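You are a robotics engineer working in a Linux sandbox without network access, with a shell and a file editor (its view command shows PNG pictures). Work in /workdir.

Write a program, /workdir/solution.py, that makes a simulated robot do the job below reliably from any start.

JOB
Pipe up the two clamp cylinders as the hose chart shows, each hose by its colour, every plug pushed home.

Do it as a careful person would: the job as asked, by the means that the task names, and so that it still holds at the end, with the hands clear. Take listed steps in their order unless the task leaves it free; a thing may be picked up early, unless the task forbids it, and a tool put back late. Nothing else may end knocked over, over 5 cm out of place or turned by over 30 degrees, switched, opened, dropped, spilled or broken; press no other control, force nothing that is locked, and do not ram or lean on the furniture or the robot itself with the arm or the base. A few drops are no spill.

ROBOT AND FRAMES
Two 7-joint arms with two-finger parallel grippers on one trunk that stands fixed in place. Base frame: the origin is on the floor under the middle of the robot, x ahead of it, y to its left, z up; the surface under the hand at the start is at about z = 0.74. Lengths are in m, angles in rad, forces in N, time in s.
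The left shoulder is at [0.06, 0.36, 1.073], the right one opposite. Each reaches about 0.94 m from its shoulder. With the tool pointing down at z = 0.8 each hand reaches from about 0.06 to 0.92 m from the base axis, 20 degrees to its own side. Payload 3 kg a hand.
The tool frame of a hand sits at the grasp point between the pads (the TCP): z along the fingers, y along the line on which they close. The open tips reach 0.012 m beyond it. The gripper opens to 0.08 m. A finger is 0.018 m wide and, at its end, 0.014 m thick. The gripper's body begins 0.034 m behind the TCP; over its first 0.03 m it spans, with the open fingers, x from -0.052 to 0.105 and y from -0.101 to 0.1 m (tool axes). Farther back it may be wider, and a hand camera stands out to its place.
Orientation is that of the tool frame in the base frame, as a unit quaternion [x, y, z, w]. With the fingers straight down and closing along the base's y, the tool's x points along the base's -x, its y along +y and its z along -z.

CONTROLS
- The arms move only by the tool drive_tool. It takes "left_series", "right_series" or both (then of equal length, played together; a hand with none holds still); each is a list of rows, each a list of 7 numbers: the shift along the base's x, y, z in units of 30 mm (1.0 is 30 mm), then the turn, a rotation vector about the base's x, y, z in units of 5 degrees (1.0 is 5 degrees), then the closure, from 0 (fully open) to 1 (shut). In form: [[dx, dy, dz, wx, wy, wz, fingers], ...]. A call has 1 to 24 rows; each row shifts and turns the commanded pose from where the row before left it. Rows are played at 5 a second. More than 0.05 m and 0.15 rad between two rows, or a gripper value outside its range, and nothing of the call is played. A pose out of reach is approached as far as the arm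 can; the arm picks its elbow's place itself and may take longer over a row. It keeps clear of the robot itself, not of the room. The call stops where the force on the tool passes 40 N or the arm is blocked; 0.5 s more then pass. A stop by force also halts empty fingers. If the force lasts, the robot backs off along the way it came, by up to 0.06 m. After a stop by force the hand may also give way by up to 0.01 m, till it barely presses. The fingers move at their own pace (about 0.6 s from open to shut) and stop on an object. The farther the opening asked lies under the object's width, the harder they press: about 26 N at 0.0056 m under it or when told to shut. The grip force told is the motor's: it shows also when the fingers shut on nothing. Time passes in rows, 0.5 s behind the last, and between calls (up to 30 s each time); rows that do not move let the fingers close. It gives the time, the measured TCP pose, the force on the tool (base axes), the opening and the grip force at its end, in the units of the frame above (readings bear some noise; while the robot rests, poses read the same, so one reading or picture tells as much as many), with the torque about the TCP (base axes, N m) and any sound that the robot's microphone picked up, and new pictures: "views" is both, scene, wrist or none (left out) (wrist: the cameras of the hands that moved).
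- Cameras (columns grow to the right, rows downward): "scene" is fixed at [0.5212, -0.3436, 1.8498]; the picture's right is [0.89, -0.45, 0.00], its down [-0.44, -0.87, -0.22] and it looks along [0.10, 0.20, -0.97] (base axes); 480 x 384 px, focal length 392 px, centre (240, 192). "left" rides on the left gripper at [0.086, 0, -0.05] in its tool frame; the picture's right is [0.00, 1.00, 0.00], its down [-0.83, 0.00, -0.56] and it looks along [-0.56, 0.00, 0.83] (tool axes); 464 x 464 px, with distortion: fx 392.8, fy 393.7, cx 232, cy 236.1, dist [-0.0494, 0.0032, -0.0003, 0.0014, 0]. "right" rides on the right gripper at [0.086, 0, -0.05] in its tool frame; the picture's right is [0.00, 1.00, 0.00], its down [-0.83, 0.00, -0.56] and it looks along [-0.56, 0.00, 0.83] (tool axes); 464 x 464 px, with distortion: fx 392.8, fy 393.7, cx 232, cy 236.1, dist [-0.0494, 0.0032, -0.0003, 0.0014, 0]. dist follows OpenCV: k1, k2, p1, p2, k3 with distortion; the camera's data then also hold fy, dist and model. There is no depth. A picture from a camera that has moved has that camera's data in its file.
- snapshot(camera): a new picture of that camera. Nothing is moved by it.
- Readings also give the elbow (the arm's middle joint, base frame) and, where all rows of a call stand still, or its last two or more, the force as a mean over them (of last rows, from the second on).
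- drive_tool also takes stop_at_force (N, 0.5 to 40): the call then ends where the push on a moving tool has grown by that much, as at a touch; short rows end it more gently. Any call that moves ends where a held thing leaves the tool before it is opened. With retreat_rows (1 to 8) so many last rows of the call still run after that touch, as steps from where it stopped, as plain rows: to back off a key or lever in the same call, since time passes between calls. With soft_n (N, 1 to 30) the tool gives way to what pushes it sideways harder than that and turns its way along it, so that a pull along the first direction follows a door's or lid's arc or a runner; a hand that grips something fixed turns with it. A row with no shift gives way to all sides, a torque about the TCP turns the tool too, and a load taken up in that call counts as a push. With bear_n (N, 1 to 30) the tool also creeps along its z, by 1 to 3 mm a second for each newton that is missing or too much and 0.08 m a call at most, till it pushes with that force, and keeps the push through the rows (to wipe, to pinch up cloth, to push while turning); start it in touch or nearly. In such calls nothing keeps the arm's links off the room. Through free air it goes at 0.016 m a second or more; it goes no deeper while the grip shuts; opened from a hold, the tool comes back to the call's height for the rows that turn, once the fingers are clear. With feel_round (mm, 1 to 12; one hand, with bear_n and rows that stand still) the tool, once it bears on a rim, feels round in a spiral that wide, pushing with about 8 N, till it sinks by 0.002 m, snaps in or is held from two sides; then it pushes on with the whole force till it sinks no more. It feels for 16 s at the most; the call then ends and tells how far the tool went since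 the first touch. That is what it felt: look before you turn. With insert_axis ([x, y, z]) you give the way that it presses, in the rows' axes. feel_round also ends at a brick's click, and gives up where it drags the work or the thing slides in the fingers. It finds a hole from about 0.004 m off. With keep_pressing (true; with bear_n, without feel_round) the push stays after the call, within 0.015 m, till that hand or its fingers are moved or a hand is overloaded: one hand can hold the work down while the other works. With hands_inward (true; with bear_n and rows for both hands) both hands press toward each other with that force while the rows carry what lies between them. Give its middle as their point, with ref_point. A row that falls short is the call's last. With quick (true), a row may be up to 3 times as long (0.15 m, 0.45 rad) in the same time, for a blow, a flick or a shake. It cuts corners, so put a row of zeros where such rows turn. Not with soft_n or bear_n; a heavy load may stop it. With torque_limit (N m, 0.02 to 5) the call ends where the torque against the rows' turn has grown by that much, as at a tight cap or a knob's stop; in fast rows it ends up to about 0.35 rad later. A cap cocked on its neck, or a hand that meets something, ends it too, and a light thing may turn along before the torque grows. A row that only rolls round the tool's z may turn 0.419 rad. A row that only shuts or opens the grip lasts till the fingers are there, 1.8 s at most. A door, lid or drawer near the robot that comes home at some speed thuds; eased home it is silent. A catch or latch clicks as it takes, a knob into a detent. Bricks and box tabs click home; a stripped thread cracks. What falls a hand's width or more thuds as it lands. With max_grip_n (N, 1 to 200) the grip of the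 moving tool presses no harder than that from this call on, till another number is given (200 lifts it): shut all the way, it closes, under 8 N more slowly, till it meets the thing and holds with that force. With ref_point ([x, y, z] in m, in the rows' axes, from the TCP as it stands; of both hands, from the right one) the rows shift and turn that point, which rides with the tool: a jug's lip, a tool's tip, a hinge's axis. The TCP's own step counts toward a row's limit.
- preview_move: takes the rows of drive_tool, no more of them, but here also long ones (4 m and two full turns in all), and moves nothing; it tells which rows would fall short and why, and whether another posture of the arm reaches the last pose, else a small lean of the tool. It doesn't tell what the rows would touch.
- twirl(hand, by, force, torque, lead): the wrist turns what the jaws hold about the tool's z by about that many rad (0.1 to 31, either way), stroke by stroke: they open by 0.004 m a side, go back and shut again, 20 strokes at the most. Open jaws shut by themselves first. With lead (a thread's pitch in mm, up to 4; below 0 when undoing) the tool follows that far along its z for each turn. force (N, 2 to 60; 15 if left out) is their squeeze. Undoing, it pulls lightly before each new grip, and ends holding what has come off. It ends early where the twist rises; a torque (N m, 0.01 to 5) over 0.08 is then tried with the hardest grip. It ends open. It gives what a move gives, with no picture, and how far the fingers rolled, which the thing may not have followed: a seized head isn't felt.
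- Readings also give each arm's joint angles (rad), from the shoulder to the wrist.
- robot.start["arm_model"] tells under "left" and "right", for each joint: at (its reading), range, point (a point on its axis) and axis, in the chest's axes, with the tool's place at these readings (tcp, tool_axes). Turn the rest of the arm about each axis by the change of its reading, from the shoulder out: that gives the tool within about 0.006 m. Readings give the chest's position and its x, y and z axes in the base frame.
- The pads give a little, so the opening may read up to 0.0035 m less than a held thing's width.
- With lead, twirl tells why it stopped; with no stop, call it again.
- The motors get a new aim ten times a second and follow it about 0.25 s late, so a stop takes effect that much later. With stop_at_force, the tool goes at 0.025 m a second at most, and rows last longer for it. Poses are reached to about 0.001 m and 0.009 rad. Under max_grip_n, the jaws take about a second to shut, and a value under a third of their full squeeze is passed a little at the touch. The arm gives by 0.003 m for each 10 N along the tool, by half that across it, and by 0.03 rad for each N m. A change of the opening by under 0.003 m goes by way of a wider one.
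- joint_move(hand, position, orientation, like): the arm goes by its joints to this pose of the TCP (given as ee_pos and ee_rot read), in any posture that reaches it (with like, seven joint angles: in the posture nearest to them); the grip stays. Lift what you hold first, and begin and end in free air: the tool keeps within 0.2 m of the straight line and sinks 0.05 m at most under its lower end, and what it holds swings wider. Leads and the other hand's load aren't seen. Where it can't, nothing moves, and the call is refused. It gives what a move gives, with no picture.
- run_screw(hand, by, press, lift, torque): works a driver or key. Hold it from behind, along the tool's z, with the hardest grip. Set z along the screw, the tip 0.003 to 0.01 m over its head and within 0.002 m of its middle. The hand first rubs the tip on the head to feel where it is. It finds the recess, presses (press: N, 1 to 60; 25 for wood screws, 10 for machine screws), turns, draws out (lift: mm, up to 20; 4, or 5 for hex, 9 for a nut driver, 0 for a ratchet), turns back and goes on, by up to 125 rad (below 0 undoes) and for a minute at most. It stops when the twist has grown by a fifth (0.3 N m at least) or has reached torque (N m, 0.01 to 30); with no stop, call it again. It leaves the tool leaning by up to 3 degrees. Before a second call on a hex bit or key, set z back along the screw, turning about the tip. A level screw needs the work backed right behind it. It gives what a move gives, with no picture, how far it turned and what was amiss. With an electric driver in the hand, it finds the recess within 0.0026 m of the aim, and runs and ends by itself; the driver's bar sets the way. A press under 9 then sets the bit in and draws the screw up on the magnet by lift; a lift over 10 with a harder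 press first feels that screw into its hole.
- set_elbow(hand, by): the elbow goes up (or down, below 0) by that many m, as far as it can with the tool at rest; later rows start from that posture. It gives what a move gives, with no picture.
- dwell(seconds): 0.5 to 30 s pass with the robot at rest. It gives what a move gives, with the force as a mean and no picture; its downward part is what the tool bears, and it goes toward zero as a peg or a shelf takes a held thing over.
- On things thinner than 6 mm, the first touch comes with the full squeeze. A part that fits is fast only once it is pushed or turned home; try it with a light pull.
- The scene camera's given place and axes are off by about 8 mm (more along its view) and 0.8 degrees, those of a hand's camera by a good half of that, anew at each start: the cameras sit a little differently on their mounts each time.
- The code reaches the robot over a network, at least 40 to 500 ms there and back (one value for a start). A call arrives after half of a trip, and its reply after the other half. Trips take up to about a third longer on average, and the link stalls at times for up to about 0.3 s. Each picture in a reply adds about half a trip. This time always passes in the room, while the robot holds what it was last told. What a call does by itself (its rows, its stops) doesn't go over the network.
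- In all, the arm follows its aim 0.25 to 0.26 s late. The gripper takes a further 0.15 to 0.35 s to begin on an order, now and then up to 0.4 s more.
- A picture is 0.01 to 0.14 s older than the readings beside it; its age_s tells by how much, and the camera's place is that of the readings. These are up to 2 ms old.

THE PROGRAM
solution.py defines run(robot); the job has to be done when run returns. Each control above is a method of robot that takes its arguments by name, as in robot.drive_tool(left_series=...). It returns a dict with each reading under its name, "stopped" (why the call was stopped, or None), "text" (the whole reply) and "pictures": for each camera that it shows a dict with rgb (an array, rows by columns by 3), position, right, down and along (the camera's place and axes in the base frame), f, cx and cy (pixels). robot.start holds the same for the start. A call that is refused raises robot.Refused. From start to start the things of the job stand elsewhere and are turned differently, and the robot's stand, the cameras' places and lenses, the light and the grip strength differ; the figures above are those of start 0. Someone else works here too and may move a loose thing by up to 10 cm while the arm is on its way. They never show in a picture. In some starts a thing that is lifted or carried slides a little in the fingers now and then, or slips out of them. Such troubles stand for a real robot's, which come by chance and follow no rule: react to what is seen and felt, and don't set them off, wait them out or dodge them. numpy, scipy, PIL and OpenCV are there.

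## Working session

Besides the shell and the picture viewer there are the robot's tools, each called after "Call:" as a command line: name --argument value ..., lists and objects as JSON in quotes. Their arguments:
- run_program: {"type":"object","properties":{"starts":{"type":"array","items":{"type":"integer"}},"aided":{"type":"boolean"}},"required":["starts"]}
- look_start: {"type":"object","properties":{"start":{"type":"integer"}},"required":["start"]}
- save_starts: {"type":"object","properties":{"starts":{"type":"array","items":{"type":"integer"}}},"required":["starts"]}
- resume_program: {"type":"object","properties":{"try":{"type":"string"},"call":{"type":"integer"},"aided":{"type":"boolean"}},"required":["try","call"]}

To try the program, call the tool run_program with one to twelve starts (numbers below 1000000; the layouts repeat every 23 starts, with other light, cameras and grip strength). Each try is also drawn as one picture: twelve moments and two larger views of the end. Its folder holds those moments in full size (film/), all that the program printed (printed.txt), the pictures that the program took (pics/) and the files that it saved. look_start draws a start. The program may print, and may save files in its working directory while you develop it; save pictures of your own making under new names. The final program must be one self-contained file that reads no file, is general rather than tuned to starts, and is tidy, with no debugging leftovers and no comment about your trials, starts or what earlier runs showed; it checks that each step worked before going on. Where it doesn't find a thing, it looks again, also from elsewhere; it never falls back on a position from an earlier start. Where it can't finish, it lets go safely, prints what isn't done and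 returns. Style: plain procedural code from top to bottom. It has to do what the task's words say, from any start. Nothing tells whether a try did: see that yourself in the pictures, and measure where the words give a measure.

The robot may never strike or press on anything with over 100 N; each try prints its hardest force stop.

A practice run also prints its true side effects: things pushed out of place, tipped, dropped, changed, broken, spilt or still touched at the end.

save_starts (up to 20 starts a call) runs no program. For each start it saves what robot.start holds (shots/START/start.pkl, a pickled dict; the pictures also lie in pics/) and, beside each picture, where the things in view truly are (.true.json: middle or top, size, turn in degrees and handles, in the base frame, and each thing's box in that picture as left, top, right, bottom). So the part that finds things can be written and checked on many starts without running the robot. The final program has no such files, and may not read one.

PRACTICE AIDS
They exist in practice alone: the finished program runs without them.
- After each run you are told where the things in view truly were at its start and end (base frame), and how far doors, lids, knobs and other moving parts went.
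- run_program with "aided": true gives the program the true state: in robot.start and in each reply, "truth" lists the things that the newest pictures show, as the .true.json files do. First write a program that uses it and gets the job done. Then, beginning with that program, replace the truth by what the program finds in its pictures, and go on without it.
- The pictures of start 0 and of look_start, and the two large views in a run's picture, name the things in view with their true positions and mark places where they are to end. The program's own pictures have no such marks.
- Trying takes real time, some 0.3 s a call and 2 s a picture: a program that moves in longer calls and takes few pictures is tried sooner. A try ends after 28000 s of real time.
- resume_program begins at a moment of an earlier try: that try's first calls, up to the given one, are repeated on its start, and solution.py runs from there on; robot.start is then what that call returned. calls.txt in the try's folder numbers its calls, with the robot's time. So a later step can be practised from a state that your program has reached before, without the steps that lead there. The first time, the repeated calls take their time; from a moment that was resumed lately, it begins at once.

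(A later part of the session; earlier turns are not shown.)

```bash
cd /workdir/dev && cat build.sh && cat p1_head.py p2_motion.py p3_cam.py
```

```text
#!/bin/bash
cd /workdir/dev; cat p1_head.py p2_motion.py p3_cam.py p4_plug.py $(ls p5_*.py 2>/dev/null) p6_work.py "$@" hook.py > ../solution.py; python3 -c "import ast;ast.parse(open('/workdir/solution.py').read())"
"""Pipe up the two clamp cylinders as the hose chart shows.

The hand cameras find the ports, and are calibrated on them, and read the chart.
Each hose is then lifted by one plug, the other hand takes the plug that hangs
down, and the two plugs are pushed home one after the other and tried with a pull.

Lengths are in metres. A hand's attitude is (yaw, pitch, roll) in degrees: yaw is
the heading of a plug held in it, pitch leans the fingers toward that heading, and
roll turns the hand about the plug.
"""
import time

import cv2
import numpy as np
from scipy.optimize import differential_evolution, least_squares
from scipy.spatial.transform import Rotation

HANDS = ("left", "right")
SIDE = {"left": 1, "right": -1}
OTHER = {"left": "right", "right": "left"}
UP = np.array([0.0, 0.0, 1.0])
COLOURS = ("yellow", "blue", "green", "white", "red")

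# The rail. Its frame sits on port 3: x into the ports, y to the left, z up.
PORTS = {"TOE A": 0.192, "TOE B": 0.148, "1": 0.070, "2": 0.035, "3": 0.0, "4": -0.035,
         "P": -0.070, "HEEL A": -0.128, "HEEL B": -0.172, "AIR": -0.275}
PORT_HEIGHT = 0.044
RING_RADIUS = 0.0078
RAIL_BOXES = np.array([[[0.0, -0.305, -0.044], [0.06, 0.25, 0.028]],       # blocks
                       [[0.0, -0.06, -0.044], [0.06, 0.085, 0.045]],       # solenoids
                       [[0.0, -0.295, -0.044], [0.06, -0.255, 0.068]],     # gauge
                       [[-0.014, -0.34, -0.044], [0.075, 0.29, -0.033]]])  # base plate

# Its edges as seen from behind: arcs (along, radius, from and to in degrees) and side lines.
EDGE_ARCS = [(-0.0082, 0.007, 75, 140), (-0.0082, 0.007, -140, -75), (-0.0095, 0.0064, -70, 70),
             (0.0092, 0.007, -65, 65), (0.0182, 0.0069, -60, 60), (-0.0095, 0.0045, -90, 90),
             (-0.0177, 0.0035, -120, 120), (-0.0177, 0.002, -80, 80)]
EDGE_SIDES = [((-0.0082, 0.007), (0.0175, 0.007)), ((-0.0177, 0.0035), (-0.0095, 0.0045)),
              ((-0.024, 0.002), (-0.0177, 0.002))]
EDGE_LEVEL = 0.4
PULL = 0.02
TIP = 0.0275
SPAN = 0.37    # from sleeve to sleeve of a straight hose
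LEAN = 15      # how far the fingers lean over the plug that they hold
BENCH_COLOUR = np.array([0.518, 0.44, 0.377])


# ---------------------------------------------------------------- moving

def unit(v):
    return np.asarray(v, float) / np.linalg.norm(v)


def attitude(angles):
    """The tool's rotation for (yaw, pitch, roll)."""
    yaw, pitch, roll = angles
    return Rotation.from_euler("ZXY", [yaw, roll, 180 - pitch], degrees=True)


def tool_pose(cell, hand):
    reply = cell["reply"]
    return np.array(reply[hand + "_ee_pos"]), Rotation.from_quat(reply[hand + "_ee_rot"])


def opening(cell, hand):
    return cell["reply"][hand + "_width"]


def holding(cell, hand):
    """Whether the fingers are shut on something as thick as a plug's sleeve."""
    return cell["grip"][hand] == 1 and 0.011 < opening(cell, hand) < 0.0155


def drive(cell, rows, **options):
    """Play rows for one or both hands, in as many calls as they need."""
    count = max(len(r) for r in rows.values())
    for first in range(0, count, 24):
        series = {hand + "_series": r[first:first + 24] for hand, r in rows.items()}
        cell["reply"] = cell["robot"].drive_tool(**series, **options)
        if cell["reply"]["stopped"]:
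            take_bearings(cell, *rows)
            return False
    return True


def take_bearings(cell, *hands):
    """Let the next moves start from where the hands are, not from where they were sent."""
    for hand in hands:
        cell["aim"][hand] = tool_pose(cell, hand)
        cell["angles"][hand] = angles_near(cell["aim"][hand][1], cell["angles"][hand])


def angles_near(rotation, guess):
    """The (yaw, pitch, roll) of a rotation, with the yaw unwrapped toward a guess."""
    yaw, roll, tilt = rotation.as_euler("ZXY", degrees=True)
    yaw = guess[0] + (yaw - guess[0] + 180) % 360 - 180
    return np.array([yaw, (360 - tilt) % 360 - 180, roll])


def path_rows(cell, hand, places, angles):
    """Rows that take the commanded pose through the given places and attitudes."""
    place, turn = cell["aim"][hand]
    rows = []
    for p, a in zip(places, angles):
        rotation = attitude(a)
        step = np.degrees((rotation * turn.inv()).as_rotvec()) / 5
        rows.append([*((p - place) / 0.03), *step, cell["grip"][hand]])
        place, turn = p, rotation
    return [[float(v) for v in row] for row in rows]


def move(cell, ways, speed=0.2, ease=0, **options):
    """Move hands through their (place, angles) waypoints together; True if they got there.

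    With ease, the way is taken in that many rows that start and end gently, so that
    a hanging plug is not set swinging.
    """
    knots = {hand: np.array([[*cell["aim"][hand][0], *cell["angles"][hand]]]
                            + [[*p, *a] for p, a in way], float) for hand, way in ways.items()}
    steps = np.array([np.diff(k, axis=0) for k in knots.values()])
    need = np.maximum(np.linalg.norm(steps[..., :3], axis=2) / (speed / 5),
                      np.abs(steps[..., 3:]).sum(axis=2) / 7.5).max(axis=0)
    marks = np.r_[0, np.cumsum(np.maximum(np.ceil(need), 1))]
    times = np.arange(1, marks[-1] + 1)
    if ease:
        count = max(ease, 2 * int(marks[-1]))
        phase = np.arange(1, count + 1) / count
        times = marks[-1] * (phase - np.sin(2 * np.pi * phase) / (2 * np.pi))
    rows = {}
    for hand, k in knots.items():
        path = np.array([np.interp(times, marks, column) for column in k.T]).T
        rows[hand] = path_rows(cell, hand, path[:, :3], path[:, 3:])
        cell["aim"][hand] = (k[-1, :3], attitude(k[-1, 3:]))
        cell["angles"][hand] = k[-1, 3:]
    if not drive(cell, rows, **options):
        return False
    short = [hand for hand, k in knots.items() if np.linalg.norm(tool_pose(cell, hand)[0] - k[-1, :3]) > 0.008]
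    take_bearings(cell, *short)
    return not short


def go(cell, hand, place, angles=None, **options):
    angles = cell["angles"][hand] if angles is None else angles
    return move(cell, {hand: [(place, angles)]}, **options)


def shift(cell, hand, by, **options):
    return go(cell, hand, cell["aim"][hand][0] + by, **options)


def settle(cell, hand, place, angles):
    """Go to a pose and take up what the arm is left short of it."""
    for _ in range(3):
        if not go(cell, hand, place, angles):
            return False
        take_bearings(cell, hand)
        if np.linalg.norm(cell["aim"][hand][0] - place) < 0.0006:
            break
    return True


def in_reach(cell, hand, place, angles):
    """Whether the straight way to a pose is in reach."""
    places = np.linspace(cell["aim"][hand][0], place, 9)[1:]
    rows = path_rows(cell, hand, places, np.linspace(cell["angles"][hand], angles, 9)[1:])
    return "every row is in reach" in cell["robot"].preview_move(**{hand + "_series": rows})["text"].lower()


def set_grip(cell, hand, width):
    """Open the fingers to a width, or shut them with 0."""
    cell["grip"][hand] = 1 - width / 0.08
    drive(cell, {hand: [[0, 0, 0, 0, 0, 0, cell["grip"][hand]]]})


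def wait(cell, seconds):
    cell["reply"] = cell["robot"].dwell(seconds=seconds)


def park(cell, *hands):
    """Open the hands on their way up and out to their own sides, and unwind an arm that got twisted."""
    ways = {}
    for hand in hands:
        place = cell["aim"][hand][0]
        above = np.array([place[0], place[1], max(place[2], 0.95)])
        ways[hand] = [(above, cell["angles"][hand]), ([0.55, 0.48 * SIDE[hand], 1.02], (0, 0, 0))]
    move(cell, ways)
    for hand in hands:
        posture = cell["robot"].start[hand + "_joint angles"]
        if np.abs(np.subtract(cell["reply"][hand + "_joint angles"], posture)).max() > 0.9:
            note("unwind", hand, cell["reply"][hand + "_joint angles"])
            try:
                cell["reply"] = cell["robot"].joint_move(hand=hand, position=ways[hand][-1][0], like=list(posture),
                                                         orientation=attitude((0, 0, 0)).as_quat().tolist())
            except cell["robot"].Refused:
                continue
            take_bearings(cell, hand)
        if cell["grip"][hand] > 0:
            set_grip(cell, hand, 0.08)

# ---------------------------------------------------------------- cameras

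def look(cell, hand):
    """A new picture from a hand's camera, with its mount's correction applied."""
    picture = cell["robot"].snapshot(camera=hand)["pictures"][hand]
    axes = np.array([picture["right"], picture["down"], picture["along"]]).T
    view = {"hand": hand, "rgb": picture["rgb"], "dist": np.array(picture["dist"], float),
            "lens": np.array([[picture["f"], 0, picture["cx"]],
                              [0, picture["fy"], picture["cy"]], [0, 0, 1.0]]),
            "told": (np.array(picture["position"]), Rotation.from_matrix(axes).as_matrix())}
    return mounted(view, cell["mount"][hand])


def mounted(view, mount):
    place, axes = view["told"]
    return dict(view, place=place + axes @ mount[:3],
                axes=axes @ Rotation.from_rotvec(mount[3:]).as_matrix())


def project(view, points):
    """Pixels of base-frame points; points beside or behind the camera land far outside."""
    q = (np.asarray(points) - view["place"]) @ view["axes"]
    xy = np.clip(q[..., :2] / np.maximum(q[..., 2:], 1e-4), -1.5, 1.5)
    x, y = xy[..., 0], xy[..., 1]
    k1, k2, p1, p2 = view["dist"][:4]
    r2 = x * x + y * y
    radial = 1 + k1 * r2 + k2 * r2 * r2
    bent = np.stack([x * radial + 2 * p1 * x * y + p2 * (r2 + 2 * x * x),
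                     y * radial + p1 * (r2 + 2 * y * y) + 2 * p2 * x * y], axis=-1)
    return bent * np.diag(view["lens"])[:2] + view["lens"][:2, 2]


def rays(view, pixels):
    pixels = np.array(pixels, float).reshape(-1, 1, 2)
    flat = cv2.undistortPoints(pixels, view["lens"], view["dist"])[:, 0]
    return np.c_[flat, np.ones(len(flat))] @ view["axes"].T


def on_level(view, pixels, height):
    """Where the rays through pixels meet a level plane."""
    d = rays(view, pixels)
    return view["place"] + d * ((height - view["place"][2]) / np.minimum(d[:, 2:], -1e-3))


# ---------------------------------------------------------------- the rail

def rail_axes(rail):
    return Rotation.from_euler("z", rail[3]).as_matrix()


def from_rail(rail, points):
    return rail[:3] + np.asarray(points, float) @ rail_axes(rail).T


def to_rail(rail, points):
    return (np.asarray(points) - rail[:3]) @ rail_axes(rail)


def port_places(rail):
    return from_rail(rail, [[0, y, 0] for y in PORTS.values()])


def find_rings(view):
    """Pixel centres of the brass rings: yellowish ellipses with a hole."""
    big = cv2.resize(view["rgb"].astype(np.float32), None, fx=3, fy=3, interpolation=cv2.INTER_CUBIC)
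    brass = cv2.GaussianBlur((big[..., 0] + big[..., 1]) / 2 - big[..., 2], (0, 0), 1.5)
    groups = []
    for level in range(12, 100, 7):
        contours, tree = cv2.findContours((brass > level).astype(np.uint8),
                                          cv2.RETR_CCOMP, cv2.CHAIN_APPROX_NONE)
        for contour, links in zip(contours, tree[0] if contours else []):
            if links[3] >= 0 or links[2] < 0 or not 60 < len(contour) < 900:
                continue
            centre, size, _ = cv2.fitEllipse(contour)
            fill = cv2.contourArea(contour) / (np.pi * size[0] * size[1] / 4)
            inside = contour.min() > 2 and contour.max() < len(brass) - 3
            if inside and abs(fill - 1) < 0.02 and min(size) > 0.4 * max(size):
                centre = (np.array(centre) + 0.5) / 3 - 0.5
                group = next((g for g in groups if np.linalg.norm(g[0] - centre) < 4), None)
                if group is None:
                    groups.append([centre])
                else:
                    group.append(centre)
    return np.array([np.median(g, axis=0) for g in groups if len(g) > 1]).reshape(-1, 2)


def match_ports(points):
    """The rail pose that puts the most ports on the given ring places, and their number."""
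    best = (0, None)
    for point in points:
        for y in PORTS.values():
            for yaw in np.radians(np.arange(-20, 20.1, 1.0)):
                rail = np.array([point[0] + y * np.sin(yaw), point[1] - y * np.cos(yaw), point[2], yaw])
                gaps = np.linalg.norm(port_places(rail)[:, None] - points, axis=2).min(axis=1)
                score = np.exp(-(gaps / 0.012) ** 2).sum()
                if score > best[0]:
                    best = (score, rail)
    return best


def ring_pixels(view, rail):
    """Where the middles of the rings' outlines fall in a picture."""
    angle = np.linspace(0, 2 * np.pi, 32, endpoint=False)
    circle = RING_RADIUS * np.c_[0 * angle, np.cos(angle), np.sin(angle)] @ rail_axes(rail).T
    outline = project(view, port_places(rail)[:, None] + circle)
    return (outline.min(axis=1) + outline.max(axis=1)) / 2


def ring_sightings(view, rail, within):
    """(port index, pixel) for each ring seen within a distance of where a port should be."""
    expected = ring_pixels(view, rail)
    depth = np.linalg.norm(port_places(rail) - view["place"], axis=1)
    sightings = []
    for pixel in view["rings"]:
        gaps = np.linalg.norm(expected - pixel, axis=1) * depth / view["lens"][0, 0]
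        if gaps.min() < within:
            sightings.append((int(gaps.argmin()), pixel))
    return sightings


def adjust(cell, views, within):
    """Fit the rail's pose and both camera mounts to the rings; gives the misses in pixels."""
    seen = [(v, ring_sightings(mounted(v, cell["mount"][v["hand"]]), cell["rail"], within)) for v in views]
    seen = [(v, [k for k, _ in s], np.array([p for _, p in s])) for v, s in seen if s]
    slack = np.tile([0.005, 0.005, 0.012, 0.012, 0.012, 0.012], 2)

    def misses(x):
        mounts = dict(zip(HANDS, x[4:].reshape(2, 6)))
        parts = [(ring_pixels(mounted(v, mounts[v["hand"]]), x[:4])[k] - p).ravel() for v, k, p in seen]
        return np.concatenate(parts + [0.5 * x[4:] / slack])

    start = np.r_[cell["rail"], cell["mount"]["left"], cell["mount"]["right"]]
    fit = least_squares(misses, start, loss="soft_l1", f_scale=0.7, x_scale=0.001)
    cell["rail"] = fit.x[:4]
    cell["mount"] = dict(zip(HANDS, fit.x[4:].reshape(2, 6)))
    return np.linalg.norm(fit.fun[:-12].reshape(-1, 2), axis=1)


def aim_camera(target, distance, angles):
    """The tool place that has a target in the middle of the hand's picture."""
    eye = np.array([0.086, 0, -0.05]) + distance * np.array([-0.56, 0, 0.83])
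    return np.asarray(target) - attitude(angles).apply(eye)


def find_rail(cell):
    """Find the ports from above, then measure them and the camera mounts from close by."""
    views = []
    for x, y, z in ((0.62, 0.17, 0.96), (0.66, 0.25, 0.93), (0.54, 0.16, 0.95), (0.66, 0.36, 0.97)):
        move(cell, {hand: [([x, y * SIDE[hand], z], (0, 8, 0))] for hand in HANDS})
        for hand in HANDS:
            view = look(cell, hand)
            views.append(dict(view, rings=find_rings(view)))
        points = [on_level(v, v["rings"], cell["table"] + PORT_HEIGHT) for v in views if len(v["rings"])]
        score, cell["rail"] = match_ports(np.concatenate(points)) if points else (0, None)
        if score > 6.5:
            break
    else:
        return False
    adjust(cell, views, 0.016)
    for hand in HANDS:
        park(cell, OTHER[hand])
        side = SIDE[hand]
        for along, distance, angles in ((0.08, 0.21, (0, -8, 0)), (0.13, 0.19, (-35, 12, 0)),
                                        (0.10, 0.17, (0, 32, 0)), (0.03, 0.17, (35, 12, 0)),
                                        (0.06, 0.21, (0, 5, -24)), (0.13, 0.21, (0, 5, 24)),
                                        (0.05, 0.15, (0, 15, 0)), (0.16, 0.15, (0, 15, 0))):
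            angles = np.array(angles) * [side, 1, side]
            target = from_rail(cell["rail"], [0, side * along - 0.02, 0])
            place = aim_camera(target, distance, angles)
            place[2] = max(place[2], cell["table"] + 0.145)
            go(cell, hand, place, angles)
            view = look(cell, hand)
            views.append(dict(view, rings=find_rings(view)))
        adjust(cell, views, 0.014)
        park(cell, hand)
    misses = adjust(cell, views, 0.004)
    cell["table"] = cell["rail"][2] - PORT_HEIGHT
    learn_white(cell, views)
    return len(misses) >= 40 and np.median(misses) < 1.5
```

```bash
cd /workdir/dev && cat p4_plug.py p5_edge.py
```

```text
# ---------------------------------------------------------------- seeing plugs

def sample(view, image, points):
    """An image's values at a 2-D array of base-frame points; 0 outside the picture."""
    pixels = project(view, points).astype(np.float32)
    return cv2.remap(image, pixels[..., 0], pixels[..., 1], cv2.INTER_LINEAR)


def learn_white(cell, views):
    """Take each camera's white from how it shows the bench top in front of the rail."""
    x, y = np.meshgrid(np.arange(-0.16, -0.03, 0.004), np.arange(-0.5, 0.5, 0.004))
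    points = from_rail(cell["rail"], np.dstack([x, y, 0 * x - PORT_HEIGHT]))
    for hand in HANDS:
        seen = np.concatenate([sample(v, v["rgb"], points).reshape(-1, 3) for v in views if v["hand"] == hand])
        cell["white"][hand] = np.median(seen[seen.min(axis=1) > 0], axis=0) / BENCH_COLOUR


def colour_map(cell, view, colour):
    """How surely, from 0 to 1, each pixel has a hose's colour; white may be bright, or grey in shade."""
    r, g, b = cv2.split((view["rgb"] / cell["white"][view["hand"]]).astype(np.float32))
    most, least = np.maximum(np.maximum(r, g), b), np.minimum(np.minimum(r, g), b)
    if colour == "white":
        pale = least / (most + 0.01)
        return np.clip(np.maximum(np.minimum((least - 0.53) / 0.3, (pale - 0.7) / 0.12),
                                  np.minimum((least - 0.33) / 0.15, (pale - 0.83) / 0.07)), 0, 1)
    excess, low, high = {"red": (r - np.maximum(g, b), 0.25, 0.5),
                         "yellow": (np.minimum(r, g) - b, 0.22, 0.48),
                         "green": (g - np.maximum(r, b), 0.02, 0.24),
                         "blue": (b - np.maximum(r, g), 0.1, 0.33)}[colour]
    return np.clip((excess / (most + 0.06) - low) / (high - low), 0, 1)


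def spot_plugs(shade):
    """(score, (row, column), direction) of the plugs in a flat colour map of 1 mm pixels."""
    thick = cv2.GaussianBlur(shade, (0, 0), 4.0) - cv2.GaussianBlur(shade, (0, 0), 12.0)
    peaks = np.argwhere((thick > 0.33) & (thick == cv2.dilate(thick, np.ones((21, 21)))))
    along, aside = np.meshgrid(np.arange(-42, 40), np.arange(-12, 13))
    wide = np.abs(aside)
    zones = (((np.abs(along) <= 7) & (wide >= 3) & (wide <= 5), 1.0),
             ((np.abs(along) <= 16) & (wide > 8), -1.0),
             ((along < -12) & (along > -24) & (wide > 4) & (wide < 8), -0.5),
             ((along > 28) & (wide < 8), -1.0),
             ((along < -20) & (wide <= 2), 0.3))
    pattern = sum(zone * weight / zone.sum() for zone, weight in zones)
    spots = []
    for peak in peaks[np.argsort(-thick[tuple(peaks.T)])][:60]:
        options = []
        for angle in np.radians(np.arange(0, 360, 5)):
            cos, sin = np.cos(angle), np.sin(angle)
            rows, columns = peak[0] + along * cos - aside * sin, peak[1] + along * sin + aside * cos
            patch = cv2.remap(shade, columns.astype(np.float32), rows.astype(np.float32), cv2.INTER_LINEAR)
            options.append(((patch * pattern).sum() - 0.3, tuple(peak), (cos, sin)))
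        best = max(options)
        if best[0] > 0.45 and all(np.hypot(*(peak - s[1])) > 12 for s in spots):
            spots.append(best)
    return sorted(spots, reverse=True)


def search_plane(cell, view, colour, middle, axes, reach):
    """The plugs that a picture shows on a plane through a point, the nearest first."""
    steps = np.arange(-reach - 0.04, reach + 0.04, 0.001)
    points = middle + steps[:, None, None] * axes[0] + steps[None, :, None] * axes[1]
    spots = spot_plugs(sample(view, colour_map(cell, view, colour), points))
    plugs = [(points[at], np.array(direction) @ axes) for _, at, direction in spots]
    return sorted((p for p in plugs if np.linalg.norm(p[0] - middle) < reach),
                  key=lambda p: np.linalg.norm(p[0] - middle))


def hide_rail(cell, view, shade, colour):
    """A colour map without the rail, whose rings, solenoids and bare metal look like plugs."""
    shade = shade.copy()
    for box in RAIL_BOXES if colour == "white" else RAIL_BOXES[:-1]:
        edge = np.linspace(box[0], box[1], 12)
        corners = [[x, y, z] for x in box[:, 0] for y in edge[:, 1] for z in box[:, 2]]
        pixels = project(view, from_rail(cell["rail"], corners))
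        cv2.fillConvexPoly(shade, cv2.convexHull(np.round(pixels).astype(np.int32)), 0)
    return shade


def bench_maps(cell, views):
    """Points on the bench, 1 mm apart, and each colour's map there from the best placed picture."""
    x, y = np.meshgrid(np.arange(-0.27, 0.2, 0.001), np.arange(-0.75, 0.75, 0.001), indexing="ij")
    points = from_rail(cell["rail"], np.dstack([x, y, 0 * x + 0.007 - PORT_HEIGHT]))
    maps = {colour: np.zeros(x.shape, np.float32) for colour in COLOURS}
    best = np.zeros(x.shape, np.float32)
    for view in views:
        rows, columns = np.indices(view["rgb"].shape[:2], dtype=np.float32)
        aside = np.abs(columns / columns.max() - 0.5)
        worth = sample(view, np.where((rows > 0.74 * rows.max()) & (aside > 0.26), 0, 0.5 - aside), points)
        for colour in COLOURS:
            shade = hide_rail(cell, view, colour_map(cell, view, colour), colour)
            maps[colour] = np.where(worth > best, sample(view, shade, points), maps[colour])
        best = np.maximum(best, worth)
    return points, maps


def in_tool(pose, plug):
    place, turn = pose
    return turn.inv().apply(plug[0] - place), turn.inv().apply(plug[1])


def in_base(pose, plug):
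    place, turn = pose
    return place + turn.apply(plug[0]), turn.apply(plug[1])


def plug_edges():
    """Short pieces of the edges that a plug shows from behind, as (along, toward the camera, aside)."""
    lines = []
    for along, radius, first, last in EDGE_ARCS:
        angle = np.radians(np.linspace(first, last, int((last - first) * radius / 0.09) + 2))
        lines.append(np.c_[0 * angle + along, radius * np.cos(angle), radius * np.sin(angle)])
    for start, end in EDGE_SIDES:
        along, radius = np.linspace(start, end, int((end[0] - start[0]) / 0.0025) + 2).T
        lines += [np.c_[along, 0.1 * radius, sign * radius] for sign in (-1, 1)]
    return np.concatenate([np.stack([line[:-1], line[1:]], axis=1) for line in lines])


def edge_map(view):
    """For each pixel, the products xx, xy, yy of the picture's slopes, summed over the colours."""
    image = cv2.GaussianBlur(np.sqrt(view["rgb"].astype(np.float32) + 4), (0, 0), 0.8)
    x, y = (cv2.Sobel(image, cv2.CV_32F, *order, scale=1 / 8) for order in ((1, 0), (0, 1)))
    return np.dstack([(x * x).sum(axis=2), (x * y).sum(axis=2), (y * y).sum(axis=2)])


def edge_support(view, slopes, centres, axes):
    """For each of many poses of a plug, how well the picture's edges bear it out, from 0 to 1."""
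    aside = np.cross(axes, view["place"] - centres)
    aside /= np.linalg.norm(aside, axis=1, keepdims=True)
    frames = np.stack([axes, np.cross(aside, axes), aside], axis=1)
    ends = project(view, centres[:, None] + plug_edges().reshape(-1, 3) @ frames).astype(np.float32)
    middle, run = (ends[:, ::2] + ends[:, 1::2]) / 2, ends[:, 1::2] - ends[:, ::2]
    x, y = np.moveaxis(run / (np.linalg.norm(run, axis=2, keepdims=True) + 1e-6), 2, 0)
    xx, xy, yy = np.moveaxis(cv2.remap(slopes, middle[..., 0], middle[..., 1], cv2.INTER_LINEAR), 2, 0)
    along = np.maximum(xx * x * x + 2 * xy * x * y + yy * y * y, 0)
    strength = np.maximum(np.sqrt(np.maximum(xx + yy - along, 0)) - 1.5 * np.sqrt(along), 0)
    return (strength / (strength + EDGE_LEVEL)).mean(axis=1)


def trace_plug(views, guess, frame, slack):
    """Fit a plug's edges to pictures that show it from behind; gives the plug and its support.

    The search covers the slack round the guess: along the frame's three axes, and in
    the plug's lean toward the frame's second and third axis.
    """
    maps, slack = [edge_map(view) for view in views], np.array(slack)

    def posed(x):
        axes = guess[1] + (x[3:].T * slack[3:]) @ frame[1:]
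        return guess[0] + (x[:3].T * slack[:3]) @ frame, axes / np.linalg.norm(axes, axis=-1, keepdims=True)

    def support(x):
        return np.mean([edge_support(v, m, *posed(x)) for v, m in zip(views, maps)], axis=0)

    fit = differential_evolution(lambda x: PULL * (x * x).sum(axis=0) - support(x), [(-1, 1)] * 5, x0=np.zeros(5),
                                 strategy="rand1bin", popsize=40, maxiter=80, recombination=0.9, mutation=(0.3, 0.8), tol=0.003,
                                 seed=0, polish=False, vectorized=True, updating="deferred")
    return posed(fit.x), support(fit.x[:, None])[0]
```

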